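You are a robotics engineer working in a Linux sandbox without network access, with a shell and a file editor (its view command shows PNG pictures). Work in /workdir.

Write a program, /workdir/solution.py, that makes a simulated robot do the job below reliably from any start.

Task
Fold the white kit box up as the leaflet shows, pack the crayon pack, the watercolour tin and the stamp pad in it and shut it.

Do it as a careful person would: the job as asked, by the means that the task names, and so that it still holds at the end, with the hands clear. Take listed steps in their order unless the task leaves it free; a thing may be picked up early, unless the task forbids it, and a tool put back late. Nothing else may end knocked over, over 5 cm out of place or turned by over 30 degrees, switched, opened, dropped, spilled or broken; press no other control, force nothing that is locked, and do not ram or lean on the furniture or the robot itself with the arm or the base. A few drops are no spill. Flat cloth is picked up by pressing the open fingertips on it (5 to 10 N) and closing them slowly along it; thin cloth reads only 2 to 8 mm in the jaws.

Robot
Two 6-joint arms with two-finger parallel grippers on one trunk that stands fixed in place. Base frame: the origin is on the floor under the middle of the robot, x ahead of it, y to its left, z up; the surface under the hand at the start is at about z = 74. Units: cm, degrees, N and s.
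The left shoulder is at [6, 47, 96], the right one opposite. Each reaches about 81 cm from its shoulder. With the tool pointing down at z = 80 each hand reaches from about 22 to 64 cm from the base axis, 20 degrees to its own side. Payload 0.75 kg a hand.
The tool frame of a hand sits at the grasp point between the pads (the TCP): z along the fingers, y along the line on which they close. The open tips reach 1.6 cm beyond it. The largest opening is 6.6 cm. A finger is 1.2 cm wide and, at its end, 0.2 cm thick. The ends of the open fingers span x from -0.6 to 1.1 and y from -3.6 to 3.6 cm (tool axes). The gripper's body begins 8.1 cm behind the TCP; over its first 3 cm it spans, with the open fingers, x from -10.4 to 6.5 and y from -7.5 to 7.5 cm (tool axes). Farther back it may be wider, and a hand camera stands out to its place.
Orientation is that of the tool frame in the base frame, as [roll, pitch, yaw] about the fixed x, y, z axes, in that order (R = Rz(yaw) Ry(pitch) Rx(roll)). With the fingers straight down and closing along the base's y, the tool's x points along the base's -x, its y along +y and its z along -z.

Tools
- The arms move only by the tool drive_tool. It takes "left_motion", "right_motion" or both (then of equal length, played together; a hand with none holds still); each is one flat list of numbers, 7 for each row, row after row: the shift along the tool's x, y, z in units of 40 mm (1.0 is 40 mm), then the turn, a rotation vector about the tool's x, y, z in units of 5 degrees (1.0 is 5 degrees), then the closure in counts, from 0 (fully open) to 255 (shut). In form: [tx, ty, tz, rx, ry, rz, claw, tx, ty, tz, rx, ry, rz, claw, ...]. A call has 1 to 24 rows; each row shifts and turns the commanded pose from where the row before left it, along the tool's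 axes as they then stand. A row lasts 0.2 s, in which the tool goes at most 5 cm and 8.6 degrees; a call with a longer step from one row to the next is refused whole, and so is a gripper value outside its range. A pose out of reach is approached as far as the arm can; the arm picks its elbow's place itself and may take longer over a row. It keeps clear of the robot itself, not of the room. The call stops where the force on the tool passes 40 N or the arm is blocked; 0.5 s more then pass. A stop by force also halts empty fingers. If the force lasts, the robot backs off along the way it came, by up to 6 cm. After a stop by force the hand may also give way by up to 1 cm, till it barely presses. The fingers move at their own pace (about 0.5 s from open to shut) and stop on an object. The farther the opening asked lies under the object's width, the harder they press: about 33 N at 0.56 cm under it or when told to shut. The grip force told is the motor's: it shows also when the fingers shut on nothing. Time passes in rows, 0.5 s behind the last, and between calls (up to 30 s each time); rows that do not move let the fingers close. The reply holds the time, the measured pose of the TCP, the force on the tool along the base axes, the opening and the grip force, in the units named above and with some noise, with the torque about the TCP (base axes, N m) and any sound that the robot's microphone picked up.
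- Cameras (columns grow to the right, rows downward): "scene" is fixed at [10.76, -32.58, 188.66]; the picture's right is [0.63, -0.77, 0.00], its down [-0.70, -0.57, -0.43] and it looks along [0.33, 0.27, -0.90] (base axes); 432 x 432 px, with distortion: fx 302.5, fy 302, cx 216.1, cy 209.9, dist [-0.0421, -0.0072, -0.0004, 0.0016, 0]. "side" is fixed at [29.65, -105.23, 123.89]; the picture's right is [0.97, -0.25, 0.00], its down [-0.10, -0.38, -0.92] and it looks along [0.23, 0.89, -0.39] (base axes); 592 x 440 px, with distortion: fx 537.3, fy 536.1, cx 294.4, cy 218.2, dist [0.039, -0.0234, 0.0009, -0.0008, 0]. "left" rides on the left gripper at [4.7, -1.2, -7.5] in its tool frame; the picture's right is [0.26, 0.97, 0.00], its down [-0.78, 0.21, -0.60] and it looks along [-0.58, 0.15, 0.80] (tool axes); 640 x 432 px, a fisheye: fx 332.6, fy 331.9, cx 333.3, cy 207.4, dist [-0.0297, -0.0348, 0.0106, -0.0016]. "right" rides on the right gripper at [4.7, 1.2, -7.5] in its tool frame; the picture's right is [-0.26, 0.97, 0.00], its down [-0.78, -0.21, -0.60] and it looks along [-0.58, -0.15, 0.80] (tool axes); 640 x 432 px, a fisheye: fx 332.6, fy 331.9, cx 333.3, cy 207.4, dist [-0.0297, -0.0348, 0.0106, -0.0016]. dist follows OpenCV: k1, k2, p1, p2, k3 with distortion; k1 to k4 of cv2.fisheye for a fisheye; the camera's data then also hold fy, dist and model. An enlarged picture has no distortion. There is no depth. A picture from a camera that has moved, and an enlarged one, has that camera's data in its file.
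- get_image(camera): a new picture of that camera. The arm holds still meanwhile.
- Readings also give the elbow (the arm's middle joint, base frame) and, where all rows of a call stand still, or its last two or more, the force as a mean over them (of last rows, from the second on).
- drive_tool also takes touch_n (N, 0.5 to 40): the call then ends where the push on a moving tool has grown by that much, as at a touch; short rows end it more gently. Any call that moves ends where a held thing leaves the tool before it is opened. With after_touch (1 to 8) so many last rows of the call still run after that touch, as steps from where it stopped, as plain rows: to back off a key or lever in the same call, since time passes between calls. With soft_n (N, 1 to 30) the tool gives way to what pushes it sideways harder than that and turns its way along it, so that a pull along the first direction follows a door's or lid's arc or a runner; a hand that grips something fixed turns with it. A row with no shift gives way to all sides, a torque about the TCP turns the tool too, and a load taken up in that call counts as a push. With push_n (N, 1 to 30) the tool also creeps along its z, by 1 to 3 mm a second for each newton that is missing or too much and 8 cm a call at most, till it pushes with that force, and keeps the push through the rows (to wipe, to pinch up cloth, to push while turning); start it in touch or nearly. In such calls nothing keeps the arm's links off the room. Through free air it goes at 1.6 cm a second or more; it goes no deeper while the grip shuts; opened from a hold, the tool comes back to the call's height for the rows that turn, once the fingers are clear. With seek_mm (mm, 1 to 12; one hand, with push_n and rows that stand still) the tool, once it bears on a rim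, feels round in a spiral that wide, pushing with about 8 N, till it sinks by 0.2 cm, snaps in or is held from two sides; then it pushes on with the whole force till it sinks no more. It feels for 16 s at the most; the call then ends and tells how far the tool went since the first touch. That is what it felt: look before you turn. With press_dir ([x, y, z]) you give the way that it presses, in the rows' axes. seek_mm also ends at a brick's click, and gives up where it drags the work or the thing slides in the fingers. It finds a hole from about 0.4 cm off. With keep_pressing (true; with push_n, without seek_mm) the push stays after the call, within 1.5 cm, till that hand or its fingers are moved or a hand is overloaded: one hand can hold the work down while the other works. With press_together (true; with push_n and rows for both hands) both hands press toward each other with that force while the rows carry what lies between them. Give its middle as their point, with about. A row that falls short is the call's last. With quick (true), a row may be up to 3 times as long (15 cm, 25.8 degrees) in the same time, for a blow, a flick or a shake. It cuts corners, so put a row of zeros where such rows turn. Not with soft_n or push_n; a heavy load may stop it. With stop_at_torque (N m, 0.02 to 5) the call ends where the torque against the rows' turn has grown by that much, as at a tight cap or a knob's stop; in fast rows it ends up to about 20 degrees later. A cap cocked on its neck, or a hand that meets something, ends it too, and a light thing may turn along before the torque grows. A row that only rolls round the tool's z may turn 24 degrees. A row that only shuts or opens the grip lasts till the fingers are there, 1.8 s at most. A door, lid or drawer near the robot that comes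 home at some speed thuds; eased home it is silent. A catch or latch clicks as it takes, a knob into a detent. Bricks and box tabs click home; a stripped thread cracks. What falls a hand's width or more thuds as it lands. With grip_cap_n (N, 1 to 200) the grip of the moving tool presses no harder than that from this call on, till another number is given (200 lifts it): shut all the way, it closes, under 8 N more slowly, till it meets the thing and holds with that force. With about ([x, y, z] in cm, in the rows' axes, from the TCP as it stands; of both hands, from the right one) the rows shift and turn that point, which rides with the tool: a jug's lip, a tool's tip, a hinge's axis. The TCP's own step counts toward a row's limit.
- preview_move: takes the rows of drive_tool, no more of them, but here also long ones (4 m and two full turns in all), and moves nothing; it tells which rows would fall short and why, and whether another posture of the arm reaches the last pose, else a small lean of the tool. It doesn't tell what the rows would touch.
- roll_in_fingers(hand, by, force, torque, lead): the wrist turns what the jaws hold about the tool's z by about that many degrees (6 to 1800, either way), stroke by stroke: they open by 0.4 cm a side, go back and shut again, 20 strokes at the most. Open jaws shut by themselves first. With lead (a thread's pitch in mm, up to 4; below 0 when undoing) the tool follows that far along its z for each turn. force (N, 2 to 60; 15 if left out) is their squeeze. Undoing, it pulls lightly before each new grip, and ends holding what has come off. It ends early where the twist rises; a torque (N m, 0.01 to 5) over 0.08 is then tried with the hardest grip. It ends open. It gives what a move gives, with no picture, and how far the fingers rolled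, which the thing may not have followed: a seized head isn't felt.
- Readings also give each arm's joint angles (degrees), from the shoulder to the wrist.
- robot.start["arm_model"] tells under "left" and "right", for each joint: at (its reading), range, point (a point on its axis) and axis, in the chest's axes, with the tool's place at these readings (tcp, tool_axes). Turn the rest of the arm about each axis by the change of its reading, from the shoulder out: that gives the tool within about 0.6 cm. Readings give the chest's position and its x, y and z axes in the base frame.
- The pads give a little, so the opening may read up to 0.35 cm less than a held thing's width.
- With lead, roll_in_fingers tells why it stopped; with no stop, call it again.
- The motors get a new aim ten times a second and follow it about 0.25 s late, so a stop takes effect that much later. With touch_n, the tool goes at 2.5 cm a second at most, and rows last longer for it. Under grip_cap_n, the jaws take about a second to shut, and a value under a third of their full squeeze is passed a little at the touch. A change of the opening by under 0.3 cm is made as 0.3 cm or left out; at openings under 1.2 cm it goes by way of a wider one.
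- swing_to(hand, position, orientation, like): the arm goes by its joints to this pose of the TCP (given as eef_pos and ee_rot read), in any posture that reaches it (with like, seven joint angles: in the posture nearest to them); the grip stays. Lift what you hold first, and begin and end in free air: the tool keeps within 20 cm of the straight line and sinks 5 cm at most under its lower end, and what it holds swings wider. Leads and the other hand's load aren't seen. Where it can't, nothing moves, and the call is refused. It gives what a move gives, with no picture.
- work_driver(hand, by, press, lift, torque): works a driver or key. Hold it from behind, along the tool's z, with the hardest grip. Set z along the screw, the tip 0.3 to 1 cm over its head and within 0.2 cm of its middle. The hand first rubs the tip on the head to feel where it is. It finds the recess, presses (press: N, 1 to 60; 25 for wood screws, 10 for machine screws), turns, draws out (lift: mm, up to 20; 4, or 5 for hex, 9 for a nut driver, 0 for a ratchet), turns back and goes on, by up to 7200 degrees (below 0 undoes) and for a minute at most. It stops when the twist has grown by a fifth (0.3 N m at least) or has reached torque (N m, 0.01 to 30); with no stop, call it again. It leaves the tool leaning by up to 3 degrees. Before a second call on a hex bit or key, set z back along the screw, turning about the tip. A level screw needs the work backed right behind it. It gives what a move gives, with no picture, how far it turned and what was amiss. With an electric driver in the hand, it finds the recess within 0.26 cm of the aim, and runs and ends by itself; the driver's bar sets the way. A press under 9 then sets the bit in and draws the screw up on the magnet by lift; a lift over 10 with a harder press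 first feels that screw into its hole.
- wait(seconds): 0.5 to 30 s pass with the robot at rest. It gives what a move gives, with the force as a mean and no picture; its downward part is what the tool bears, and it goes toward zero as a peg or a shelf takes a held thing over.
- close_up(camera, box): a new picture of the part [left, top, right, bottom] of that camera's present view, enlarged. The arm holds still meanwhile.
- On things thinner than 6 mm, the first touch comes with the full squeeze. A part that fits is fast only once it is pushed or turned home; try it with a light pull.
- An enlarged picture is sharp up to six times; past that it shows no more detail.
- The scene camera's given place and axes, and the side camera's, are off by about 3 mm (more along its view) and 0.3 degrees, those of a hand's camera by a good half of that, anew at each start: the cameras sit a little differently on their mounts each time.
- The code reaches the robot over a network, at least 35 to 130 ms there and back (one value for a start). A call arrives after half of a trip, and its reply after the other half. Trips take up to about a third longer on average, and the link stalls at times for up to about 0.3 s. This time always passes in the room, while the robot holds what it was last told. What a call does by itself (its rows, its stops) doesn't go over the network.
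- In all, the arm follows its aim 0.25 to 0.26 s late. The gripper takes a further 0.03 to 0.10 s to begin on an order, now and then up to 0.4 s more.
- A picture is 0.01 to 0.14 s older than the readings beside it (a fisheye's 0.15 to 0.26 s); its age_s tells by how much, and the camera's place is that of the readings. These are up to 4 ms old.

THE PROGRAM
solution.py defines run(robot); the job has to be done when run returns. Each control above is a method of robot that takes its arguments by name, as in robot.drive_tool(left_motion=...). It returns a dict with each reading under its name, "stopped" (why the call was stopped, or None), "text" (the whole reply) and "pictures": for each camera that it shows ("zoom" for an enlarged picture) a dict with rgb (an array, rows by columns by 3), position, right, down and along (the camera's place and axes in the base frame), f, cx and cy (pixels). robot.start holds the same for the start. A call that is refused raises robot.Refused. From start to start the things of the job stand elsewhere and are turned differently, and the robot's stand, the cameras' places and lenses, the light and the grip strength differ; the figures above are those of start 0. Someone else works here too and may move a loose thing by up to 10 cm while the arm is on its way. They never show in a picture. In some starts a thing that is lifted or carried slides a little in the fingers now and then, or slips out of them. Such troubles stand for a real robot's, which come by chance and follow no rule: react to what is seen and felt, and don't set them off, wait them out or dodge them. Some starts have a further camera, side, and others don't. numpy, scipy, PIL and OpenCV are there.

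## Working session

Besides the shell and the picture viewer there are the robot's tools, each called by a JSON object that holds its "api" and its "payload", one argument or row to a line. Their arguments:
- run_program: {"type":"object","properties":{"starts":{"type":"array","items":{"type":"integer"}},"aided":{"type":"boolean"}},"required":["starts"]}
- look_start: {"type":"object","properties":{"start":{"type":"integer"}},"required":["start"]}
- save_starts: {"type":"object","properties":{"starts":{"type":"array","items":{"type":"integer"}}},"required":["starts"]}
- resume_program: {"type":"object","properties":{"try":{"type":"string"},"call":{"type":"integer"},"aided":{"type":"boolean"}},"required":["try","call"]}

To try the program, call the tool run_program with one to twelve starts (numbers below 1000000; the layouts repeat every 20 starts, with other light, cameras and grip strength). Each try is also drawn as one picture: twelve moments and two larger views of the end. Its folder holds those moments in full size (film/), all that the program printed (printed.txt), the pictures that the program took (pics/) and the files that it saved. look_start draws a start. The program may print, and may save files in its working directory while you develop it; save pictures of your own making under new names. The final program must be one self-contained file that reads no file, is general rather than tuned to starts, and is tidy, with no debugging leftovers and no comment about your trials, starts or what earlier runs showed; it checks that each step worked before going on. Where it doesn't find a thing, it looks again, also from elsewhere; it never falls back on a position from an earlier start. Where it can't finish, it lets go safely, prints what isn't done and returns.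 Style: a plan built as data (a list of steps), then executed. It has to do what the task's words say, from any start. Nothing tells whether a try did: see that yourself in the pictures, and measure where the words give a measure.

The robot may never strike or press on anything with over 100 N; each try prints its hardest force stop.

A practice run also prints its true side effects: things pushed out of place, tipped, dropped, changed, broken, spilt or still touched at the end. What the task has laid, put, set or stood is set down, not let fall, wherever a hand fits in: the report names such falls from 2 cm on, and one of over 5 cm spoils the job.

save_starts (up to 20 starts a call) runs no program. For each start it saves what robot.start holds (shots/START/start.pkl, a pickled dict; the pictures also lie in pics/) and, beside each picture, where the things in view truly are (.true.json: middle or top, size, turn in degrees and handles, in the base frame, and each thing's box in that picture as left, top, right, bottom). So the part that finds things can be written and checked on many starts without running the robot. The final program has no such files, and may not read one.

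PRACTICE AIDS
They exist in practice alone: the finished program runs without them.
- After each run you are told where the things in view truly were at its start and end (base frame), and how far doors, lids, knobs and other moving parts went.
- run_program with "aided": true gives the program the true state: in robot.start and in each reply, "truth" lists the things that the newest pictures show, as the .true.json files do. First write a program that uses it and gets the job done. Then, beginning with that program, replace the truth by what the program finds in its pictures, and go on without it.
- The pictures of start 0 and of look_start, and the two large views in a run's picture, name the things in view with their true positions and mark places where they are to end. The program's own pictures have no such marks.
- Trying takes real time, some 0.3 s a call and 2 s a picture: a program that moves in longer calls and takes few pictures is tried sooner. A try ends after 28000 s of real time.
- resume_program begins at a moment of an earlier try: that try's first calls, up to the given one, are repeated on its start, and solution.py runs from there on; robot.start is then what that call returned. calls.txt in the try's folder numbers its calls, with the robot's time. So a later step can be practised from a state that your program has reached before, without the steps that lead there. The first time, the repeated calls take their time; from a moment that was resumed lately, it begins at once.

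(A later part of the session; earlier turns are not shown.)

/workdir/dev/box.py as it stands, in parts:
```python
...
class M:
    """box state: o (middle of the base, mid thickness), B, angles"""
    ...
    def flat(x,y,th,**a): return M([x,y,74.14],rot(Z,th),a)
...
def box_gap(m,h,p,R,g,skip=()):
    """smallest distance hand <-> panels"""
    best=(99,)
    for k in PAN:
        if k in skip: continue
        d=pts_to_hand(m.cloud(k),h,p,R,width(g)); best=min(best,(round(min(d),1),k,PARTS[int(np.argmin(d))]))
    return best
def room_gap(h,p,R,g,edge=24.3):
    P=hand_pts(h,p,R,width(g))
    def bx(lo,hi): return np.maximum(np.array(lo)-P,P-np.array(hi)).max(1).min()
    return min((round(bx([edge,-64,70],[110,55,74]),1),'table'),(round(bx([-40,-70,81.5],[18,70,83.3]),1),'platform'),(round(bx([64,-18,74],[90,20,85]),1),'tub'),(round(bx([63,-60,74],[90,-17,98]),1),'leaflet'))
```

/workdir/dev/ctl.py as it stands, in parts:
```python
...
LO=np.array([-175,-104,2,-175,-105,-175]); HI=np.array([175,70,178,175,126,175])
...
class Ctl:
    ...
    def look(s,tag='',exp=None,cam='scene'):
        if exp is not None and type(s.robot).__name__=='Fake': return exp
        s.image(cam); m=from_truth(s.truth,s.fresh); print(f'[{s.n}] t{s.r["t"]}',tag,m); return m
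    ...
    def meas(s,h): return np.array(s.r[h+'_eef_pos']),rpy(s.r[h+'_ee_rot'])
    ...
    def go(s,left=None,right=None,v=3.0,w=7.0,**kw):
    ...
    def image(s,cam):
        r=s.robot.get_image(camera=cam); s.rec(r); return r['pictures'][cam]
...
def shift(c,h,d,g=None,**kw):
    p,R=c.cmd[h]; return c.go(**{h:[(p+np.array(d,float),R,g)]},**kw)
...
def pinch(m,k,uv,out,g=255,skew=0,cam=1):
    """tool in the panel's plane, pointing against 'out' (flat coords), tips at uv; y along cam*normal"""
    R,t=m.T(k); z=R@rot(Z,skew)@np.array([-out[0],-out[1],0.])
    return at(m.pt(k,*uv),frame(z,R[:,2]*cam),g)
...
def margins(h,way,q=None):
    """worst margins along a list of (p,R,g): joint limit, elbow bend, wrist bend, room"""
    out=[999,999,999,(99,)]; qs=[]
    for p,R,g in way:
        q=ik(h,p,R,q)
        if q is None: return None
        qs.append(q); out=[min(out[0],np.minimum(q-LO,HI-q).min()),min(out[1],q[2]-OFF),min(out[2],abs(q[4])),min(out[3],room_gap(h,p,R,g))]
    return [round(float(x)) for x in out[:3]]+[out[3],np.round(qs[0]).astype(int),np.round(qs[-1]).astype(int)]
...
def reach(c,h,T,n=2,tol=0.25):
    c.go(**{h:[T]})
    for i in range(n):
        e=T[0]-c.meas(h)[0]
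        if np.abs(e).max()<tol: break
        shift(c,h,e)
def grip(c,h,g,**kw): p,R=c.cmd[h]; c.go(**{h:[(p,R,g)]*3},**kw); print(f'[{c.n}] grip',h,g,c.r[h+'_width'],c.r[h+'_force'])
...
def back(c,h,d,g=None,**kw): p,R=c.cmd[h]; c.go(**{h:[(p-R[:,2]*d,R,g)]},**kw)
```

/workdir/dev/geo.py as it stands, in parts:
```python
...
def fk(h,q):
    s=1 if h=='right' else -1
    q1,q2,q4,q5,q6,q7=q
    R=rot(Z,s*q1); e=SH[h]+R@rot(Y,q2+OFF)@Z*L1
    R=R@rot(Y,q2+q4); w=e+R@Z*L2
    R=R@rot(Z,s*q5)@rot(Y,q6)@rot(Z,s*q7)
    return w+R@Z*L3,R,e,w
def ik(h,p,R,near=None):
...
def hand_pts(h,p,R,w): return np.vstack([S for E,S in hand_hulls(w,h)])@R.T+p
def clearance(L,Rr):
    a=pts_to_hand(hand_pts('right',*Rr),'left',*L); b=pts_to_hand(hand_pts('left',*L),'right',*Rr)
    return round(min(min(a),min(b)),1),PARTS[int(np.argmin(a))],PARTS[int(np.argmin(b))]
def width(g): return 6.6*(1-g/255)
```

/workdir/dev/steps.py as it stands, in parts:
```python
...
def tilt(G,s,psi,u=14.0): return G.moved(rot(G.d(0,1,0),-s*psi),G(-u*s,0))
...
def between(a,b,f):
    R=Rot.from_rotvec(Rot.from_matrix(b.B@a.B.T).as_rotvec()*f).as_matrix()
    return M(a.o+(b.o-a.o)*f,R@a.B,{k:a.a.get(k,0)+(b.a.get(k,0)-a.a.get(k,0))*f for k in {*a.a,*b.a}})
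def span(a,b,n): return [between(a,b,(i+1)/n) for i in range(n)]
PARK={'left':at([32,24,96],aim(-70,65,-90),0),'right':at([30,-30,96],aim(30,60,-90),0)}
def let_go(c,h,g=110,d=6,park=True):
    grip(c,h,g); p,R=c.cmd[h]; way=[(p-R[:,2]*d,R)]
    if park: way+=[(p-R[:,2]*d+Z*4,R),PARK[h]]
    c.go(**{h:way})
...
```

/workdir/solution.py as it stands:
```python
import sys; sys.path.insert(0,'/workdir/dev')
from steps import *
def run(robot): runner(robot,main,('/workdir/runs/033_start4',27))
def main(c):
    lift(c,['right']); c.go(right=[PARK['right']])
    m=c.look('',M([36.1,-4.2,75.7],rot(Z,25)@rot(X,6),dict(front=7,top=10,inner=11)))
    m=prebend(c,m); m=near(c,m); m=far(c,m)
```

```bash
cd /workdir && cat dev/ctl.py dev/steps.py
```

```text
import numpy as np, pickle, re, os
from geo import *
from box import *
TIP=np.array([0.3,0,1.6])
def unit(a): a=np.asarray(a,float); return a/np.linalg.norm(a)
def frame(z,y):
    z=unit(z); y=np.asarray(y,float); y=unit(y-z*(y@z)); return np.column_stack([np.cross(y,z),y,z])
def aim(heading,elev,roll=0):
    """tool pointing toward heading, elev below horizontal; roll 0: closing axis horizontal, big camera on top"""
    return rot(Z,heading)@rot(Y,90+elev)@rot(Z,roll)
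LO=np.array([-175,-104,2,-175,-105,-175]); HI=np.array([175,70,178,175,126,175])
def runner(robot,main,state=None):
    import sys,traceback
    c=Ctl(robot,state); old=sys.stdout; sys.stdout=open('out.txt','w')
    try: main(c)
    except Exception: traceback.print_exc(file=sys.stdout)
    finally: c.save(); sys.stdout.close(); sys.stdout=old
class Ctl:
    def __init__(s,robot,state=None):
        s.robot=robot; s.r=robot.start; s.log=[]; s.n=0
        s.cams={k:v for k,v in robot.start.get('pictures',{}).items() if k in('scene','side')}
        s.cmd={h:s.meas(h) for h in('left','right')}; s.g={'left':0,'right':0}; s.truth={}
        if state:
            d=pickle.load(open(state[0]+'/log.pkl','rb')); e=[x for x in d['log'] if x['n']<=state[1]][-1]
            s.cmd=e['cmd']; s.g=e['g']; s.cams=d['cams']; s.n=state[1]; s.truth=e['truth']; s.log=[x for x in d['log'] if x['n']<=state[1]]
        s.see(robot.start)
    def see(s,r):
        for t in r.get('truth',[]) or []: s.truth[t['name'].replace('white kit box ','')]=t
        if r.get('truth'): s.fresh=[t['name'].replace('white kit box ','') for t in r['truth']]
    def look(s,tag='',exp=None,cam='scene'):
        if exp is not None and type(s.robot).__name__=='Fake': return exp
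        s.image(cam); m=from_truth(s.truth,s.fresh); print(f'[{s.n}] t{s.r["t"]}',tag,m); return m
    def save(s): pickle.dump({'log':s.log,'cams':s.cams},open('log.pkl','wb'))
    def rec(s,r):
        s.n+=1; s.see(r)
        s.log.append({'n':s.n,'cmd':dict(s.cmd),'g':dict(s.g),'truth':dict(s.truth),'fresh':getattr(s,'fresh',[]),'r':{k:v for k,v in r.items() if k not in('pictures','truth')}})
    def meas(s,h): return np.array(s.r[h+'_eef_pos']),rpy(s.r[h+'_ee_rot'])
    def q(s,h): return np.array(s.r[h+'_joint angles'])[[0,1,3,4,5,6]]
    def tip(s,h,off=TIP): p,R=s.meas(h); return p+R@off
    def rows(s,h,way,v,w):
        p,R=s.cmd[h]; g=s.g[h]; out=[]
        for k in way:
            p1,R1=np.array(k[0],float),k[1]; g1=k[2] if len(k)>2 and k[2] is not None else g
            rv=Rot.from_matrix(R.T@R1).as_rotvec()
            n=max(1,int(np.ceil(max(np.linalg.norm(p1-p)/v,np.degrees(np.linalg.norm(rv))/w)-1e-6)))
            for i in range(1,n+1): out.append((p+(p1-p)*i/n,R@Rot.from_rotvec(rv*i/n).as_matrix(),g1))
            p,R,g=p1,R1,g1
        return out
    def go(s,left=None,right=None,v=3.0,w=7.0,**kw):
        P={h:s.rows(h,x,v,w) for h,x in(('left',left),('right',right)) if x}
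        n=max(len(x) for x in P.values())
        for h in P: P[h]+=[P[h][-1]]*(n-len(P[h]))
        for it in range(4):
            bad=set()
            for h in P:
                q=s.q(h)
                for i,(p1,R1,g) in enumerate(P[h]):
                    q1=ik(h,p1,R1,q)
                    if q1 is None: break
                    if np.abs(q1-q).max()>20 and i: bad.add(i)
                    q=q1
            if not bad: break
            for h in P:
                for i in sorted(bad,reverse=True):
                    a,b=P[h][i-1],P[h][i]
                    P[h].insert(i,((a[0]+b[0])/2,a[1]@Rot.from_rotvec(Rot.from_matrix(a[1].T@b[1]).as_rotvec()/2).as_matrix(),b[2]))
            n=len(P[h])
        for h in P:
            q=s.q(h)
            for p1,R1,g in P[h]:
                q1=ik(h,p1,R1,q)
                if q1 is None or (q1<LO).any() or (q1>HI).any() or np.abs(q1-q).max()>45: raise RuntimeError(f'path {h} {np.round(p1,1)} {np.round(q)} -> {q1}')
                q=q1
        st=lambda h,i:(P[h][i][0],P[h][i][1],width(P[h][i][2])) if h in P else (*s.cmd[h],width(s.g[h]))
        cl=min(clearance(st('left',i),st('right',i)) for i in sorted(set(list(range(0,n,2))+[n-1])))
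        if cl[0]<1.2: print('  CLOSE',s.n+1,cl)
        for h in P:
            rg=min(room_gap(h,*x) for x in P[h][::2]+P[h][-1:])
            if rg[0]<0.5 and rg[1]!='table' or rg[0]<-2: print('  CLOSE room',s.n+1,h,rg)
        for i in range(0,n,24):
            a={}; prev={}
            for h in P:
                p,R=s.cmd[h]; prev[h]=[(p,R,s.g[h])]+P[h][i:i+24]; rows=[]
                for p1,R1,g in P[h][i:i+24]:
                    rows+=list(R.T@(p1-p)/4)+list(Rot.from_matrix(R.T@R1).as_rotvec(degrees=True)/5)+[g]; p,R=p1,R1
                a[h+'_motion']=[float(x) for x in rows]
            r=s.robot.drive_tool(**a,**kw); s.r=r
            for h in P: s.cmd[h]=prev[h][-1][:2]; s.g[h]=prev[h][-1][2]
            if r['stopped']:
                print('  STOP',r['stopped'][:230])
                m=re.search(r'row (\d+)',r['stopped'])
                for h in P:
                    k=min(int(m.group(1)),len(prev[h])-1) if m else len(prev[h])-1
                    a0,a1=prev[h][k-1],prev[h][k]; d=a1[0]-a0[0]; pm=s.meas(h)[0]
                    s.cmd[h]=(a0[0]+d*((pm-a0[0])@d)/(d@d) if d@d>1e-8 else a1[0],a1[1])
            extra=[l for l in r['text'].split('\n') if not re.match(r'(t:|left_|right_|chest|left joints|right joints|stopped|stops so far)',l)]
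            if extra: print('  TXT',' | '.join(extra)[:300])
            s.rec(r)
            if 'out of reach' in r['text']: raise RuntimeError('reach')
            if r['stopped']: return False
        return True
    def show(s,h,tag=''):
        p,R=s.meas(h); pc,Rc=s.cmd[h]
        print(f"[{s.n}] {tag} {h[0]} tip {np.round(s.tip(h),2)} err {np.round(p+R@TIP-pc-Rc@TIP,2)} F {s.r[h+'_force']} w {s.r[h+'_width']} q {np.round(s.q(h)).astype(int)}")
    def zoom(s,cam,P,half):
        c=s.cams[cam]; q=project(c,P); z=(np.array(P)-c['position'])@c['along']; h=half*c['f']/z
        H,W=c['rgb'].shape[:2]; hw=h*W/H
        r=s.robot.close_up(camera=cam,box=[int(max(0,q[0]-hw)),int(max(0,q[1]-h)),int(min(W,q[0]+hw)),int(min(H,q[1]+h))]); s.rec(r); return r['pictures']['zoom']
    def image(s,cam):
        r=s.robot.get_image(camera=cam); s.rec(r); return r['pictures'][cam]
    def wait(s,t): s.r=s.robot.wait(seconds=t); s.rec(s.r)
    def angles(s,tag=''):
        r=s.truth; b=r['white kit box']
        print(f'[{s.n}]',s.r['t'],tag,b['centre'],b['yaw'],b['tilt'],{k.replace('right ','N').replace('left ','F'):t['now'] for k,t in r.items() if 'now' in t and abs(t['now'])>0.9})
def at(P,R,g=None,off=TIP): return (np.array(P,float)-R@off,R,g)
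np.set_printoptions(suppress=True,linewidth=200)
def shift(c,h,d,g=None,**kw):
    p,R=c.cmd[h]; return c.go(**{h:[(p+np.array(d,float),R,g)]},**kw)
def settle(c,h,P,R,off=TIP,g=None,mask=(1,1,1),n=3,tol=0.12):
    c.go(**{h:[at(P,R,g,off)]})
    for i in range(n):
        e=(np.array(P)-c.tip(h,off))*mask
        if np.abs(e).max()<tol: break
        shift(c,h,e)
def land(c,h,off=TIP,extra=0.0,step=0.25,fz=7.0):
    """step down till the tip stops following"""
    zs=[c.tip(h,off)[2]]
    for i in range(24):
        shift(c,h,[0,0,-step]); zs.append(c.tip(h,off)[2])
        if zs[-2]-zs[-1]<0.35*step and c.r[h+'_force'][2]>fz: break
    print('  land',h,np.round(np.array(zs)-74,2),c.r[h+'_force'])
    if extra: shift(c,h,[0,0,-extra])
    return zs[-1]
def preview(c,h,way):
    p,R=c.cmd[h]; rows=[]
    for p1,R1,g in c.rows(h,way,30,60):
        rows+=list(R.T@(p1-p)/4)+list(Rot.from_matrix(R.T@R1).as_rotvec(degrees=True)/5)+[g]; p,R=p1,R1
    r=c.robot.preview_move(**{h+'_motion':[float(x) for x in rows]}); c.rec(r); return r['text']
class Box:
    def __init__(s,c):
        b=c.truth['white kit box']; s.th=(b['yaw']+360)%360-180; s.B=rot(Z,s.th); s.o=np.array(b['centre'][:2]+[74.0])
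    def __call__(s,u,v,z): return s.o+s.B@np.array([u,v,z],float)
    def loc(s,P): return np.round((P-s.o)@s.B,2)
    def d(s,u,v,z): return s.B@np.array([u,v,z],float)
def grip_frame(h,z,n,cam=None):
    """tool along z, closing along n; big camera (-x) toward cam"""
    R=frame(z,n)
    if cam is not None and -R[:,0]@cam<0: R=R@rot(Z,180)
    return R
def lowest(h,p,R,g): return round(hand_pts(h,p,R,width(g))[:,2].min()-74,1)
def press(c,tg,lag=1.6):
    """tg: hand -> (point on surface, R, off). Press so that the command lies `lag` under the tip."""
    c.go(**{h:[at(P+Z*2,R,None,o),at(P-Z*0.6,R,None,o)] for h,(P,R,o) in tg.items()},v=1.5)
    for i in range(3):
        d={h:lag-(c.meas(h)[0]-c.cmd[h][0])[2] for h in tg}
        if max(abs(x) for x in d.values())<0.2: break
        c.go(**{h:[(c.cmd[h][0]-Z*d[h],c.cmd[h][1])] for h in tg})
def both(c,tg,n=None,**kw):
    """move hands along straight lines in the same number of rows"""
    n=n or max(int(np.ceil(max(np.linalg.norm(t[0]-c.cmd[h][0])/kw.get('v',3),np.degrees(Rot.from_matrix(c.cmd[h][1].T@t[1]).magnitude())/7))) for h,t in tg.items())
    way={}
    for h,t in tg.items():
        p,R=c.cmd[h]; rv=Rot.from_matrix(R.T@t[1]).as_rotvec()
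        way[h]=[(p+(t[0]-p)*i/n,R@Rot.from_rotvec(rv*i/n).as_matrix(),t[2] if len(t)>2 else None) for i in range(1,n+1)]
    kw['v']=4.9; return c.go(**way,w=8.5,**kw)
class Pose(Box):
    def __init__(s,x,y,th): s.th=th; s.B=rot(Z,th); s.o=np.array([x,y,74.0])
def panels(c):
    for k,t in c.truth.items():
        if 'centre' in t and ('now' in t or k=='white kit box'): print('    ',k,t['centre'],t.get('now'),t.get('axis',t.get('tilt')))
def pinch(m,k,uv,out,g=255,skew=0,cam=1):
    """tool in the panel's plane, pointing against 'out' (flat coords), tips at uv; y along cam*normal"""
    R,t=m.T(k); z=R@rot(Z,skew)@np.array([-out[0],-out[1],0.])
    return at(m.pt(k,*uv),frame(z,R[:,2]*cam),g)
def drag(c,G):
    RL=aim(-40,78); RR=aim(40,80); a=(0,15.5,0.15); b=(0,-29.5,0.15); W=c.look()
    both(c,{'left':at(W(*a)+Z*8,RL,255),'right':at(W(*b)+Z*8,RR,255)})
    press(c,{'left':(W(*a),RL,TIP),'right':(W(*b),RR,TIP)},lag=1.25)
    c.show('left'); c.show('right')
    for i in range(6):
        W=c.look()
        print('   ',[(np.round(W.loc(c.tip(h)),1),c.r[h+'_force']) for h in('left','right')])
        d={h:(G(*W.loc(c.tip(h)))-c.tip(h))*[1,1,0] for h in('left','right')}
        if max(np.linalg.norm(x) for x in d.values())<0.4: break
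        both(c,{h:(c.cmd[h][0]+d[h],c.cmd[h][1]) for h in d},v=1.5)
    both(c,{h:(c.meas(h)[0]-Z*0.5,c.cmd[h][1]) for h in d})
    both(c,{h:(c.cmd[h][0]+Z*7,c.cmd[h][1]) for h in d}); return c.look('dragged')
def lift(c,hands,up=7):
    both(c,{h:(c.meas(h)[0]-Z*0.5,c.cmd[h][1]) for h in hands})
    both(c,{h:(c.cmd[h][0]+Z*up,c.cmd[h][1]) for h in hands})

def margins(h,way,q=None):
    """worst margins along a list of (p,R,g): joint limit, elbow bend, wrist bend, room"""
    out=[999,999,999,(99,)]; qs=[]
    for p,R,g in way:
        q=ik(h,p,R,q)
        if q is None: return None
        qs.append(q); out=[min(out[0],np.minimum(q-LO,HI-q).min()),min(out[1],q[2]-OFF),min(out[2],abs(q[4])),min(out[3],room_gap(h,p,R,g))]
    return [round(float(x)) for x in out[:3]]+[out[3],np.round(qs[0]).astype(int),np.round(qs[-1]).astype(int)]
def carry(c,h,m0,ms,**kw):
    """move the hand so that a rigidly held box goes from state m0 through the states ms (held panel k)"""
    k=kw.pop('k','base'); R0,t0=m0.T(k); p,R=c.cmd[h]; pl,Rl=(p-t0)@R0,R0.T@R
    c.go(**{h:[(m.T(k)[1]+m.T(k)[0]@pl,m.T(k)[0]@Rl) for m in ms]},**kw); return ms[-1]
def reach(c,h,T,n=2,tol=0.25):
    c.go(**{h:[T]})
    for i in range(n):
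        e=T[0]-c.meas(h)[0]
        if np.abs(e).max()<tol: break
        shift(c,h,e)
def grip(c,h,g,**kw): p,R=c.cmd[h]; c.go(**{h:[(p,R,g)]*3},**kw); print(f'[{c.n}] grip',h,g,c.r[h+'_width'],c.r[h+'_force'])
def where(c,h,m,k):
    R,t=m.T(k); p,Rm=c.meas(h); print(f'   {h} tip on {k}',np.round(m.loc(c.tip(h),k),1),'z',np.round(R.T@Rm[:,2],2),'y',np.round(R.T@Rm[:,1],2),'F',c.r[h+'_force'],'err',np.round(p-c.cmd[h][0],1))
def back(c,h,d,g=None,**kw): p,R=c.cmd[h]; c.go(**{h:[(p-R[:,2]*d,R,g)]},**kw)
from ctl import *
def tilt(G,s,psi,u=14.0): return G.moved(rot(G.d(0,1,0),-s*psi),G(-u*s,0))
def place(m,x,y,th,dz=0,**a): g=M.flat(x,y,th,**{**m.a,**a}); g.o[2]+=dz; return g
def between(a,b,f):
    R=Rot.from_rotvec(Rot.from_matrix(b.B@a.B.T).as_rotvec()*f).as_matrix()
    return M(a.o+(b.o-a.o)*f,R@a.B,{k:a.a.get(k,0)+(b.a.get(k,0)-a.a.get(k,0))*f for k in {*a.a,*b.a}})
def span(a,b,n): return [between(a,b,(i+1)/n) for i in range(n)]
PARK={'left':at([32,24,96],aim(-70,65,-90),0),'right':at([30,-30,96],aim(30,60,-90),0)}
def let_go(c,h,g=110,d=6,park=True):
    grip(c,h,g); p,R=c.cmd[h]; way=[(p-R[:,2]*d,R)]
    if park: way+=[(p-R[:,2]*d+Z*4,R),PARK[h]]
    c.go(**{h:way})
def take(c,h,m,k,uv,out,skew=0,cam=-1,g=60,d=6.0):
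    p,R,_=pinch(m,k,uv,out,g,skew,cam)
    reach(c,h,(p-R[:,2]*d,R,g),n=1); c.image(h)
    e=c.cmd[h][0]-(p-R[:,2]*d); c.go(**{h:[(p+e,R,g)]},v=2)
    e=p-c.meas(h)[0]
    if np.abs(e).max()>0.3: shift(c,h,e)
    grip(c,h,255)
def prebend(c,m):
    G=place(m,41,-6,10,0.3,front=0,top=55,inner=55,back=0,lid=0,flap=0)
    m=carry(c,'left',m,span(m,G.w(top=35,inner=35),2)+[G],k='inner',v=2,w=6)
    c.wait(3); m=c.look('prebent',m); where(c,'left',m,'inner'); c.zoom('side',m(0,12,3),12)
    m=carry(c,'left',m,[place(m,41,-6,10,top=35,inner=35)],k='inner',v=2,w=6)
    let_go(c,'left',park=False); return c.look('rest',m.w(top=30,inner=30))
def wall(c,m,k,G,psi,skew,fold,end):
    s=1 if k=='F' else -1
    take(c,'left',m,'inner',(6*s,15.7),(0,1)); m=c.look('handle',m); where(c,'left',m,'inner')
    G=place(m,*G)
    m=carry(c,'left',m,[tilt(between(m,G,f),s,psi*f) for f in(0.25,0.5,0.75,1)],k='inner',v=2.5,w=6)
    m=c.look('tilted',m); where(c,'left',m,'inner'); c.zoom('scene',m(0,0),26)
    take(c,'right',m,k,(11*s,-1),(s,0),skew,g=0,d=6.5); m=c.look('both',m); where(c,'right',m,k)
    let_go(c,'left'); m=c.look('right only',m)
    E=place(m,*fold,0.3)
    m=carry(c,'right',m,[tilt(between(G,E,f),s,psi*(1-f),9.4+4*(s>0)).w(**{k:90*f**0.8}) for f in(0.25,0.5,0.75,1)],k=k,v=2.5,w=6)
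    m=c.look('90',m); where(c,'right',m,k)
    m=carry(c,'right',m,span(m,E.w(**{k:140}),4),k=k,v=2.5,w=6)
    c.wait(3); m=c.look('140',m); where(c,'right',m,k); c.zoom('side',m(0,0,3),15)
    m=carry(c,'right',m,span(m,E.w(**{k:90}),3)+span(E.w(**{k:90}),place(m,*end,0.2,**{k:84}),2),k=k,v=2.5,w=6)
    let_go(c,'right'); m=c.look('rest',m); c.zoom('scene',m(0,0),26); return m
def near(c,m): return wall(c,m,'N',(41,-6,10),38,5,(39,-17,0),(40.5,-13,10))
def far(c,m): return wall(c,m,'F',(40.5,-13,10),68,-17,(34.5,-20,30),(36,-4,20))
```

```bash
cd /workdir && cat dev/dry.py dev/opt.py; cat tmp/t1.py; cat tmp/t2.py; cat o.sh v.sh m.sh; cat dev/rect.py; ls runs | tail -50; ls shots/4 shots/4/* | head -30
```

```text
"""offline dry run of solution.py: python3 dev/dry.py START | RUNDIR CALL"""
import sys,os,pickle,json,importlib.util
sys.path.insert(0,'/workdir/dev'); from ctl import *
class Fake:
    class Refused(Exception): pass
    def __init__(s):
        if len(sys.argv)>2:
            d=pickle.load(open(sys.argv[1]+'/log.pkl','rb')); e=[x for x in d['log'] if x['n']<=int(sys.argv[2])][-1]
            s.start=dict([x for x in d['log'] if x['n']<=int(sys.argv[2]) and 'left_eef_pos' in x['r']][-1]['r']); s.start['pictures']=d['cams']; s.cmd=dict(e['cmd']); s.start['truth']=[t for t in e['truth'].values() if t['name'].replace('white kit box ','') in e.get('fresh',e['truth'])]
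        else:
            s.start=pickle.load(open(f'/workdir/shots/{sys.argv[1]}/start.pkl','rb'))
            s.start['truth']=json.load(open(f'/workdir/shots/{sys.argv[1]}/pics/000_scene.true.json'))['things']
            s.cmd={h:(np.array(s.start[h+'_eef_pos']),rpy(s.start[h+'_ee_rot'])) for h in('left','right')}
        s.r={k:v for k,v in s.start.items() if k!='truth'}; s.r['text']=''; s.r['stopped']=None
    def drive_tool(s,**k):
        r=dict(s.r)
        for h in('left','right'):
            if h+'_motion' not in k: continue
            p,R=s.cmd[h]; q=np.array(r[h+'_joint angles'])[[0,1,3,4,5,6]]
            for row in np.reshape(k[h+'_motion'],(-1,7)):
                assert np.linalg.norm(row[:3])<=1.25 and np.linalg.norm(row[3:6])<=1.72,row
                p=p+R@row[:3]*4; R=R@Rot.from_rotvec(row[3:6]*5,degrees=True).as_matrix(); q=ik(h,p,R,q); g=row[6]
            s.cmd[h]=(p,R); low=hand_pts(h,p,R,width(g))[:,2].min(); up=max(0,74.2-low)
            r[h+'_eef_pos']=list(p+Z*up); r[h+'_ee_rot']=list(Rot.from_matrix(R).as_euler('xyz',degrees=True)); r[h+'_force']=[0,0,10*(up>0)]
            r[h+'_joint angles']=list(np.insert(q,2,0)); r[h+'_width']=width(g)
        s.r=r; return r
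    def close_up(s,**k): return {'pictures':{'zoom':None}}
    def get_image(s,camera): return {'pictures':{camera:None}}
    def wait(s,**k): return s.r
f=Fake(); spec=importlib.util.spec_from_file_location('sol','/workdir/solution.py'); m=importlib.util.module_from_spec(spec); spec.loader.exec_module(m)
os.chdir('/workdir/tmp'); m.run(f)
t=open('out.txt').read()
print(t if os.environ.get('V') else '\n'.join(l[:200] for l in t.split('\n') if re.search('CLOSE|Error|solution.py',l)) or 'dry ok')
import sys; sys.path.insert(0,'/workdir/dev')
from ctl import *
_V={}
def verts(h,g):
    k=(h,g>128)
    if k not in _V: _V[k]=hand_pts(h,np.zeros(3),np.eye(3),0 if g>128 else 6.6)[::3]
    return _V[k]
def bx(P,lo,hi): return np.maximum(np.array(lo)-P,P-np.array(hi)).max(1).min()
def room(P): return {'platform':bx(P,[-40,-70,81.5],[18,70,83.3])/2,'tub':bx(P,[64,-18,70],[90,20,85])/2.5,'leaflet':bx(P,[63,-60,70],[90,-17,98])/2.5,'goods':bx(P,[26,21,70],[66,42,76.5])/2}
def arm(S,tag,h,way,q=None,table=True):
    for p,R,g in way:
        q=ik(h,p,R,q)
        if q is None: put(S,tag+' reach',-(np.linalg.norm(p-R[:,2]*L3-SH[h])-60)/5); continue
        put(S,tag+' limit',np.minimum(q-LO,HI-q).min()/18); put(S,tag+' elbow',(q[2]-OFF)/45); put(S,tag+' wrist',abs(q[4])/20)
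        P=verts(h,g)@R.T+p
        for k,v in room(P).items(): put(S,tag+' '+k,v)
        if table: put(S,tag+' table',0.5+bx(P,[24.3,-64,60],[110,55,74])/1.5)
    return q
def blank(S,m):
    P=np.vstack([m.poly(k) for k in PAN])
    for k,v in room(P).items(): put(S,'blank '+k,v)
    put(S,'com',(m(0,-7)[0]-27)/5)
def put(S,k,v): S[k]=min(S.get(k,9),v)
def search(f,lo,hi,n=900,seed=0,x0=None):
    rng=np.random.default_rng(seed); lo=np.array(lo,float); hi=np.array(hi,float)
    def sc(x): v=np.array(list(f(x).values())); return -np.log(np.exp(-6*v).sum())/6
    pop=[lo+(hi-lo)*rng.random(len(lo)) for _ in range(n//4)]+([np.array(x0,float)] if x0 is not None else []); s=[sc(x) for x in pop]
    x=pop[int(np.argmax(s))]; b=max(s); sg=0.15
    for i in range(n):
        y=np.clip(x+(hi-lo)*sg*rng.standard_normal(len(lo))*(rng.random(len(lo))<0.5),lo,hi); t=sc(y)
        if t>b: x,b=y,t
        sg=0.15*(1-i/n)+0.01
    S=f(x); print(np.round(x,1),round(b,2),[(k,round(float(v),2)) for k,v in sorted(S.items(),key=lambda t:t[1])[:5]],flush=True); return x
def tilt(G,s,psi,u=14.0): return G.moved(rot(G.d(0,1,0),-s*psi),G(-u*s,0))
import sys; sys.path.insert(0,'/workdir/dev')
from opt import *
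def wall(x,k,s,cam,camL):
    th,cx,cy,psi,skew,th2,cx2,cy2,th3,cx3,cy3,skl=x; S={}
    G=M.flat(cx,cy,th,N=80 if s>0 else 0,top=30,inner=30); H=tilt(G,s,psi); blank(S,G); blank(S,H)
    arm(S,'L','left',[pinch(tilt(G,s,a),'inner',(6*s,15.5),(0,1),255,skl,camL) for a in np.linspace(0,psi,4)])
    P=lambda m,u=11,g=255:pinch(m,k,(u*s,-1+s*s*(u-11)*s*np.tan(np.radians(skew))),(s,0),g,skew,cam)
    way=[P(H,17.5,0),P(H)]
    for f in np.linspace(0,1,5)[1:]:
        g=M.flat(cx+(cx2-cx)*f,cy+(cy2-cy)*f,th+(th2-th)*f); way.append(P(tilt(g,s,psi*(1-f),9.4).w(**{k:90*f})))
    blank(S,g.w(**G.a))
    for f in np.linspace(0,1,5)[1:]:
        g=M.flat(cx2+(cx3-cx2)*f,cy2+(cy3-cy2)*f,th2+(th3-th2)*f); way.append(P(g.w(**{k:90+50*f})))
    blank(S,g.w(**G.a)); arm(S,'R','right',way); put(S,'skew',2-abs(skew)/25); put(S,'psi',3-psi/35)
    return S
s=int(sys.argv[1])
for cam in(1,-1):
    print(s,cam); search(lambda x:wall([*x[:8],*x[5:8],x[8]],'F' if s>0 else 'N',s,cam,-1),[-20,32,-20,30,-30,-25,32,-20,-25],[30,46,0,70,30,30,46,0,25],700)
import sys; sys.path.insert(0,'/workdir/dev')
from opt import *
def ear(m,k,g,cam,skew=0,d=0):
    s=1 if k[0]=='F' else -1; t=1 if k[1]=='f' else -1
    return pinch(m,k,((12.3+d)*s,12.1*t),(s,0),g,skew*s*t,cam)
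def pair(x,kl,kr,cl,cr):
    th,cx,cy,th2,cx2,cy2,sl,sr=x; S={}; L=[];R=[]
    for f in np.linspace(0,1,7):
        m=M.flat(cx+(cx2-cx)*f,cy+(cy2-cy)*f,th+(th2-th)*f,N=82,F=82,top=30,inner=30,**{kl:146*f,kr:146*f}); blank(S,m)
        if f==0: L.append(ear(m,kl,0,cl,sl,5)); R.append(ear(m,kr,0,cr,sr,5))
        L.append(ear(m,kl,255,cl,sl)); R.append(ear(m,kr,255,cr,sr))
    arm(S,'L','left',L); arm(S,'R','right',R)
    for i in(0,3,5,6,7): put(S,'hands',clearance((*L[i][:2],width(L[i][2])),(*R[i][:2],width(R[i][2])))[0]/2.5)
    put(S,'move',2.5-np.hypot(cx2-cx,cy2-cy)/8-abs(th2-th)/25)
    return S
kl,kr=sys.argv[1:3]
for cl in(1,-1):
  for cr in(1,-1):
    print(kl,kr,cl,cr,end=' '); search(lambda x:pair(x,kl,kr,cl,cr),[-25,33,-10,-25,33,-10,-15,-15],[30,44,2,30,44,2,15,15],200,x0=[0,37,-1,0,37,-1,0,0])
#!/bin/bash
d=$(ls -d /workdir/runs/*/ | tail -1); echo $d; cat $d/out.txt
#!/bin/bash
# out.txt + montage of the newest run's non-scene pictures
cd /workdir; ./o.sh | cut -c1-220; rm -f tmp/a.png; d=$(ls -d runs/*/ | tail -1); python3 dev/mont.py ${1:-3} ${2:-440} $(ls $d/pics/*.png | grep -v -e /000_ -e scene | sed -n "${3:-1,\$}p")
#!/bin/bash
# montage of the newest run: m.sh cols width [sed range]
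rm -f /workdir/tmp/a.png
d=$(ls -d /workdir/runs/*/ | tail -1)
python3 /workdir/dev/mont.py $1 $2 $(ls $d/pics/*.png | grep -v /000_ | sed -n "${3:-1,\$}p")
import sys; sys.path.insert(0,'/workdir/dev')
from geo import *
def rectify(c,x0=10,x1=75,y0=-65,y1=55,s=8,z=74.0):
    ys=np.arange(y1,y0,-1/s); xs=np.arange(x1,x0,-1/s)
    P=np.stack([*np.meshgrid(xs,ys,indexing='ij'),np.full((len(xs),len(ys)),z)],-1)
    q=project(c,P).astype(np.float32)
    im=cv2.remap(c['rgb'],q[...,0],q[...,1],cv2.INTER_CUBIC)
    for x in range(int(x0),int(x1),10):
        cv2.line(im,(0,int((x1-x)*s)),(12,int((x1-x)*s)),(255,0,0),1); cv2.putText(im,str(x),(14,int((x1-x)*s)),0,0.4,(255,255,0))
    for y in range(int(y0)+5,int(y1),10):
        cv2.line(im,(int((y1-y)*s),0),(int((y1-y)*s),12),(255,0,0),1); cv2.putText(im,str(y),(int((y1-y)*s),24),0,0.4,(255,255,0))
    return im
if __name__=='__main__':
    im=np.vstack([rectify(load(p)) for p in sys.argv[1:]]); cv2.imwrite('/workdir/tmp/a.png',im[...,::-1])
002_start3
003_start0
004_start0
005_start0
006_start0
007_start0
008_start0
009_start0
010_start0
011_start0
012_start0
013_start0
014_start0
015_start12
016_start0
017_start0
018_start0
019_start0
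020_start0
021_start0
022_start0
023_start4
024_start4
025_start4
026_start4
027_start4
028_start4
029_start0
030_start0
031_start0
032_start4
033_start4
034_start4
035_start4
036_start4
037_start4
038_start4
039_start4
040_start4
shots/4/start.pkl

shots/4:
pics
start.pkl

shots/4/pics:
000_left.json
000_left.png
000_left.true.json
000_right.json
000_right.png
000_right.true.json
000_scene.json
000_scene.png
000_scene.true.json
000_side.json
000_side.png
000_side.true.json
```

View /workdir/start0/pics/000_scene.png

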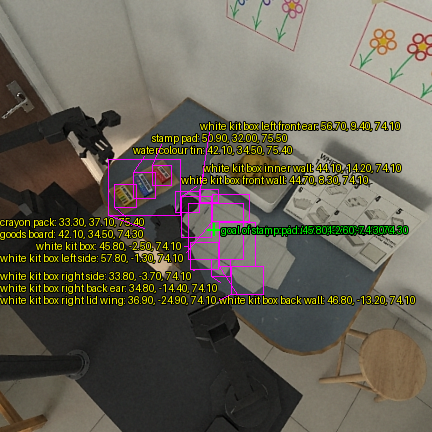

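View /workdir/start0/pics/000_side.png

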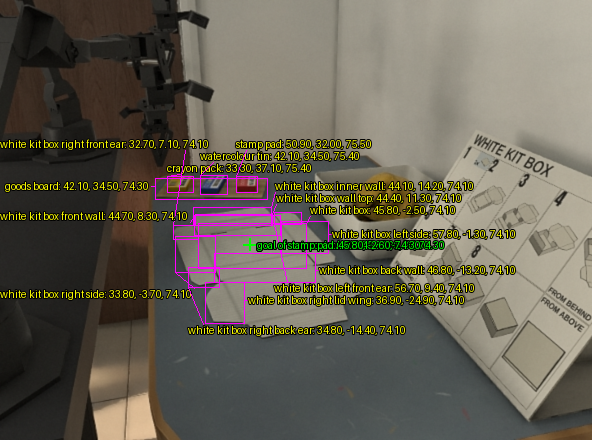

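```bash
cd /workdir && V=1 python3 dev/dry.py runs/033_start4 27 | cut -c1-200 | tail -50
```

```text
   left tip on inner [-6.  15.7 -0. ] z [-0. -1. -0.] y [ 0.  0. -1.] F [0, 0, 0] err [0. 0. 0.]
  TXT 
   left tip on inner [-6.  15.7 -0. ] z [-0. -1. -0.] y [ 0.  0. -1.] F [0, 0, 0] err [0. 0. 0.]
  TXT 
  TXT 
  TXT 
[46] grip right 255 0.0 [0, 0, 0]
   right tip on N [-11.  -1.   0.] z [ 1.    0.09 -0.  ] y [-0.  0. -1.] F [0, 0, 0] err [0. 0. 0.]
  TXT 
[47] grip left 110 3.752941176470588 [0, 0, 0]
  TXT 
  TXT 
   right tip on N [-11.  -1.  -0.] z [1.   0.09 0.  ] y [ 0.  0. -1.] F [0, 0, 0] err [0. 0. 0.]
  TXT 
   right tip on N [-11.  -1.   0.] z [1.   0.09 0.  ] y [ 0.  0. -1.] F [0, 0, 0] err [0. 0. 0.]
  TXT 
  TXT 
[54] grip right 110 3.752941176470588 [0, 0, 0]
  TXT 
  TXT 
  TXT 
  TXT 
[60] grip left 255 0.0 [0, 0, 0]
   left tip on inner [ 6.  15.7 -0. ] z [-0. -1. -0.] y [-0.  0. -1.] F [0, 0, 0] err [0. 0. 0.]
  TXT 
   left tip on inner [ 6.  15.7 -0. ] z [ 0. -1. -0.] y [-0.  0. -1.] F [0, 0, 0] err [0. 0. 0.]
Traceback (most recent call last):
  File "/workdir/dev/ctl.py", line 15, in runner
    try: main(c)
         ~~~~^^^
  File "/workdir/solution.py", line 7, in main
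    m=prebend(c,m); m=near(c,m); m=far(c,m)
                                   ~~~^^^^^
  File "/workdir/dev/steps.py", line 42, in far
    def far(c,m): return wall(c,m,'F',(40.5,-13,10),68,-17,(34.5,-20,30),(36,-4,20))
                         ~~~~^^^^^^^^^^^^^^^^^^^^^^^^^^^^^^^^^^^^^^^^^^^^^^^^^^^^^^^
  File "/workdir/dev/steps.py", line 32, in wall
    take(c,'right',m,k,(11*s,-1),(s,0),skew,g=0,d=6.5); m=c.look('both',m); where(c,'right',m,k)
    ~~~~^^^^^^^^^^^^^^^^^^^^^^^^^^^^^^^^^^^^^^^^^^^^^^
  File "/workdir/dev/steps.py", line 15, in take
    reach(c,h,(p-R[:,2]*d,R,g),n=1); c.image(h)
    ~~~~~^^^^^^^^^^^^^^^^^^^^^^^^^^
  File "/workdir/dev/ctl.py", line 205, in reach
    c.go(**{h:[T]})
    ~~~~^^^^^^^^^^^
  File "/workdir/dev/ctl.py", line 72, in go
    if q1 is None or (q1<LO).any() or (q1>HI).any() or np.abs(q1-q).max()>45: raise RuntimeError(f'path {h} {np.round(p1,1)} {np.round(q)} -> {q1}')
                                                                              ^^^^^^^^^^^^^^^^^^^^^^^^^^^^^^^^^^^^^^^^^^^^^^^^^^^^^^^^^^^^^^^^^^^^^^
RuntimeError: path right [ 33.3 -24.7 100.3] [  25.  -15.  125.   33.   51. -169.] -> [  23.96578447  -12.77977082  121.86207111   34.42525799   54.85948857 -176.47057157]
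```

```bash
cd /workdir && cat >> dev/ctl.py <<'EOF'

def branches(h,p,R):
    q=ik(h,p,R)
    if q is None: return []
    wrap=lambda a:(a+180)%360-180
    return [x for x in(q,np.array([*q[:3],wrap(q[3]+180),-q[4],wrap(q[5]+180)])) if (x>LO).all() and (x<HI).all()]
def branch(h,way):
    """joint angles at way[0] from which the whole way can be followed best"""
    best=(-99,None)
    for q0 in branches(h,*way[0][:2]):
        q=q0; mg=99
        for w in way:
            q1=ik(h,w[0],w[1],q)
            if q1 is None or np.abs(q1-q).max()>170: mg=-50; break
            q=q1; mg=min(mg,np.minimum(q-LO,HI-q).min())
        mg=min(mg,20)+(q0[4]>0)*8*(mg>8)
        if mg>best[0]: best=(mg,q0)
    return best[1]
def gap(c,h,p,R,g,m):
    o='left' if h=='right' else 'right'; a=(p,R,width(g)); b=(*c.cmd[o],width(c.g[o]))
    return min(room_gap(h,p,R,g)[0],clearance(*((a,b) if h=='left' else (b,a)))[0],box_gap(m,h,p,R,g)[0] if m else 9,hand_pts(h,p,R,width(g))[:,2].min()-75 if p[1]>15 else 9)
def travel(c,h,T,m=None,q1=None):
    """joint-space move through free air"""
    p1,R1,g=T; g=c.g[h] if g is None else g; p0,R0=c.cmd[h]; q0=ik(h,p0,R0,c.q(h))
    if q1 is None: q1=min(branches(h,p1,R1),key=lambda q:np.abs(q-q0).sum()+200*(q[4]*q0[4]<0))
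    need=min(2.5,gap(c,h,p0,R0,g,m)-0.2,gap(c,h,p1,R1,g,m)-0.2); best=(-99,)
    for up in(0,5,10,16):
        qs=[q0]+([ik(h,p0+Z*max(up/2,p1[2]+up-p0[2]),R0,q0),ik(h,p1+Z*max(up/2,p0[2]+up-p1[2]),R1,q1)] if up else [])+[q1]
        qs=[q for q in qs if q is not None and (q>LO).all() and (q<HI).all()]; path=[]
        for a,b in zip(qs,qs[1:]):
            n=int(max(np.abs(b-a).max()/6,np.linalg.norm(fk(h,a)[0]-fk(h,b)[0])/3))+1
            path+=[a+(b-a)*(i+1)/n for i in range(n)]
        way=[(*fk(h,q)[:2],g) for q in path]; cl=min(gap(c,h,*w,m) for w in way[::2])
        if cl>best[0]: best=(cl,way,up)
        if cl>=need: break
    if best[0]<min(need,1.5): print('  CLOSE travel',c.n+1,h,best[0],need)
    if q0[4]*q1[4]<0: print('  CLOSE wrist flip',h,np.round(q0),np.round(q1))
    return c.go(**{h:best[1]},v=4.5,w=8.4)
EOF
python3 - <<'EOF'
import sys; sys.path.insert(0,'/workdir/dev')
from steps import *
G=M.flat(40.5,-13,10,N=80,top=30,inner=30); H=tilt(G,1,68); E=M.flat(34.5,-20,30,N=80,top=30,inner=30)
for cam in(1,-1):
    ms=[H]+[tilt(between(G,E,f),1,68*(1-f),13.4).w(F=90*f**0.8) for f in(0.25,0.5,0.75,1)]+span(E.w(F=90),E.w(F=140),4)
    way=[pinch(m,'F',(11,-1),(1,0),255,-17,cam) for m in ms]
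    for q in branches('right',*way[0][:2]): print(cam,margins('right',way,q))
    print([box_gap(m,'right',*w,skip=('F',)) for m,w in zip(ms,way)])
print(branches('right',*PARK['right'][:2]),branches('left',*PARK['left'][:2]))
EOF
```

```text
1 [30, 62, 19, (np.float64(0.6), 'table'), array([ 35,  25,  74,  25,  94, -62]), array([ 34,  35, 129, -24, -37, -68])]
1 [11, 62, 19, (np.float64(0.6), 'table'), array([  35,   25,   74, -155,  -94,  118]), array([ 34,  35, 129, -24, -37, -68])]
[(1.3, 'base', 'f+'), (1.3, 'base', 'f+'), (1.3, 'base', 'f+'), (1.3, 'base', 'f+'), (1.3, 'base', 'f+'), (1.3, 'base', 'f+'), (1.2, 'base', 'f-'), (1.0, 'base', 'f+'), (0.5, 'base', 'body')]
-1 [20, 63, 19, (np.float64(0.2), 'table'), array([ 35,  24,  75,  25,  94, 117]), array([ 33,  35, 129, 155,  37, -67])]
-1 [11, 63, 19, (np.float64(0.2), 'table'), array([  35,   24,   75, -155,  -94,  -63]), array([ 33,  35, 129, -25, -37, 113])]
[(1.3, 'base', 'f+'), (1.3, 'base', 'f+'), (1.3, 'base', 'f+'), (1.3, 'base', 'f+'), (1.3, 'base', 'f+'), (1.3, 'base', 'f+'), (1.2, 'base', 'f+'), (1.0, 'base', 'f-'), (0.5, 'base', 'body')]
[array([ 39.28629742, -29.21836214, 139.51324742,  -7.17298894,  40.25318967, -76.45389819]), array([ 39.28629742, -29.21836214, 139.51324742, 172.82701106, -40.25318967, 103.54610181])] [array([ 31.72792938, -12.57896763, 124.11019618,  19.94657127,  50.11431321,  41.33285979]), array([  31.72792938,  -12.57896763,  124.11019618, -160.05342873,  -50.11431321, -138.66714021])]
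```

```bash
cd /workdir && python3 - <<'EOF'
import sys; sys.path.insert(0,'/workdir/dev')
from steps import *
G=M.flat(40.5,-13,10,N=80,top=30,inner=30); H=tilt(G,1,68); E=M.flat(34.5,-20,30,N=80,top=30,inner=30)
for cam in(1,-1):
    ms=[H]+[tilt(between(G,E,f),1,68*(1-f),13.4).w(F=90*f**0.8) for f in np.linspace(0,1,20)[1:]]+span(E.w(F=90),E.w(F=140),12)
    way=[pinch(m,'F',(11,-1),(1,0),255,-17,cam) for m in ms]
    q=None
    for i,w in enumerate(way):
        q=ik('right',w[0],w[1],q)
        if i%3==0 or i==len(way)-1: print(cam,np.round(w[0]),np.round(q))
EOF
```

```text
1 [ 37. -15.  99.] [ 35.  25.  74.  25.  94. -62.]
1 [ 39. -15.  96.] [ 35.  24.  77.  20.  84. -70.]
1 [ 42. -16.  94.] [ 34.  26.  78.  19.  78. -76.]
1 [ 43. -16.  91.] [ 33.  29.  79.  18.  73. -81.]
1 [ 44. -16.  87.] [ 33.  33.  81.  19.  67. -87.]
1 [ 44. -16.  83.] [ 32.  36.  83.  19.  61. -93.]
1 [ 44. -16.  79.] [ 32.  39.  86.  21.  55. -99.]
1 [ 43. -17.  77.] [  33.   36.   97.   26.   41. -107.]
1 [ 42. -17.  77.] [  33.   32.  109.   44.   23. -129.]
1 [ 42. -17.  77.] [ 33.  30. 120. -75. -16. -13.]
1 [ 41. -17.  76.] [ 34.  33. 127. -30. -30. -61.]
1 [ 41. -18.  76.] [ 34.  35. 129. -24. -37. -68.]
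-1 [ 37. -15.  99.] [ 35.  24.  75.  25.  94. 117.]
-1 [ 40. -16.  96.] [ 34.  24.  78.  20.  84. 110.]
-1 [ 42. -16.  94.] [ 33.  26.  79.  19.  78. 104.]
-1 [ 43. -16.  91.] [32. 29. 80. 18. 73. 98.]
-1 [ 44. -16.  87.] [32. 33. 81. 19. 67. 92.]
-1 [ 44. -16.  83.] [32. 36. 83. 20. 61. 87.]
-1 [ 44. -17.  79.] [32. 39. 87. 21. 55. 81.]
-1 [ 43. -17.  77.] [32. 36. 97. 26. 41. 72.]
-1 [ 43. -17.  77.] [ 32.  32. 109.  44.  23.  50.]
-1 [ 42. -18.  77.] [ 32.  31. 119. 104.  16. -13.]
-1 [ 42. -18.  76.] [ 33.  33. 127. 149.  30. -60.]
-1 [ 41. -18.  76.] [ 33.  35. 129. 155.  37. -67.]
```

```bash
cd /workdir && python3 - <<'EOF'
import re
s=open('dev/steps.py').read()
s=s.replace("""def let_go(c,h,g=110,d=6,park=True):
    grip(c,h,g); p,R=c.cmd[h]; way=[(p-R[:,2]*d,R)]
    if park: way+=[(p-R[:,2]*d+Z*4,R),PARK[h]]
    c.go(**{h:way})""","""def let_go(c,h,m=None,g=110,d=6,park=True):
    grip(c,h,g); back(c,h,d)
    if park: travel(c,h,PARK[h],m)""")
s=s.replace("""    reach(c,h,(p-R[:,2]*d,R,g),n=1); c.image(h)""","""    travel(c,h,(p-R[:,2]*d,R,g),m); shift(c,h,p-R[:,2]*d-c.meas(h)[0]); c.image(h)""")
s=s.replace("let_go(c,'left'); m=c.look('right only',m)","let_go(c,'left',m); m=c.look('right only',m)")
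s=s.replace("let_go(c,'right'); m=c.look('rest',m)","let_go(c,'right',m); m=c.look('rest',m)")
s=s.replace("for f in(0.25,0.5,0.75,1)],k=k","for f in np.linspace(0,1,9)[1:]],k=k")
open('dev/steps.py','w').write(s)
s=open('dev/ctl.py').read()
s=s.replace("if extra: print('  TXT'","if any(extra): print('  TXT'")
open('dev/ctl.py','w').write(s)
EOF
V=1 python3 dev/dry.py runs/033_start4 27 | cut -c1-200 | tail -50
```

```text
   left tip on inner [-8.7 15.8 -0.1] z [-0.33 -0.94 -0.1 ] y [-0.    0.11 -0.99] F [0, 0, 0] err [0. 0. 0.]
[35] grip left 110 3.752941176470588 [0, 0, 0]
[41] grip left 255 0.0 [0, 0, 0]
   left tip on inner [-6.  15.7 -0. ] z [-0. -1. -0.] y [ 0.  0. -1.] F [0, 0, 0] err [0. 0. 0.]
   left tip on inner [-6.  15.7 -0. ] z [-0. -1. -0.] y [ 0.  0. -1.] F [0, 0, 0] err [0. 0. 0.]
[48] grip right 255 0.0 [0, 0, 0]
   right tip on N [-11.  -1.   0.] z [ 1.    0.09 -0.  ] y [-0. -0. -1.] F [0, 0, 0] err [ 0. -0.  0.]
[49] grip left 110 3.752941176470588 [0, 0, 0]
   right tip on N [-11.  -1.  -0.] z [ 1.    0.09 -0.  ] y [-0. -0. -1.] F [0, 0, 0] err [ 0. -0.  0.]
   right tip on N [-11.  -1.   0.] z [1.   0.09 0.  ] y [ 0.  0. -1.] F [0, 0, 0] err [ 0. -0.  0.]
[57] grip right 110 3.752941176470588 [0, 0, 0]
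[65] grip left 255 0.0 [0, 0, 0]
   left tip on inner [ 6.  15.7 -0. ] z [-0. -1. -0.] y [-0.  0. -1.] F [0, 0, 0] err [-0.  0.  0.]
   left tip on inner [ 6.  15.7 -0. ] z [-0. -1. -0.] y [ 0.  0. -1.] F [0, 0, 0] err [-0.  0.  0.]
[73] grip right 255 0.0 [0, 0, 0]
   right tip on F [11. -1. -0.] z [-0.96  0.29 -0.  ] y [ 0.  0. -1.] F [0, 0, 0] err [0. 0. 0.]
[74] grip left 110 3.752941176470588 [0, 0, 0]
   right tip on F [11. -1. -0.] z [-0.96  0.29 -0.  ] y [ 0.  0. -1.] F [0, 0, 0] err [0. 0. 0.]
   right tip on F [11. -1.  0.] z [-0.96  0.29 -0.  ] y [ 0.  0. -1.] F [0, 0, 0] err [0. 0. 0.]
[82] grip right 110 3.752941176470588 [0, 0, 0]
```

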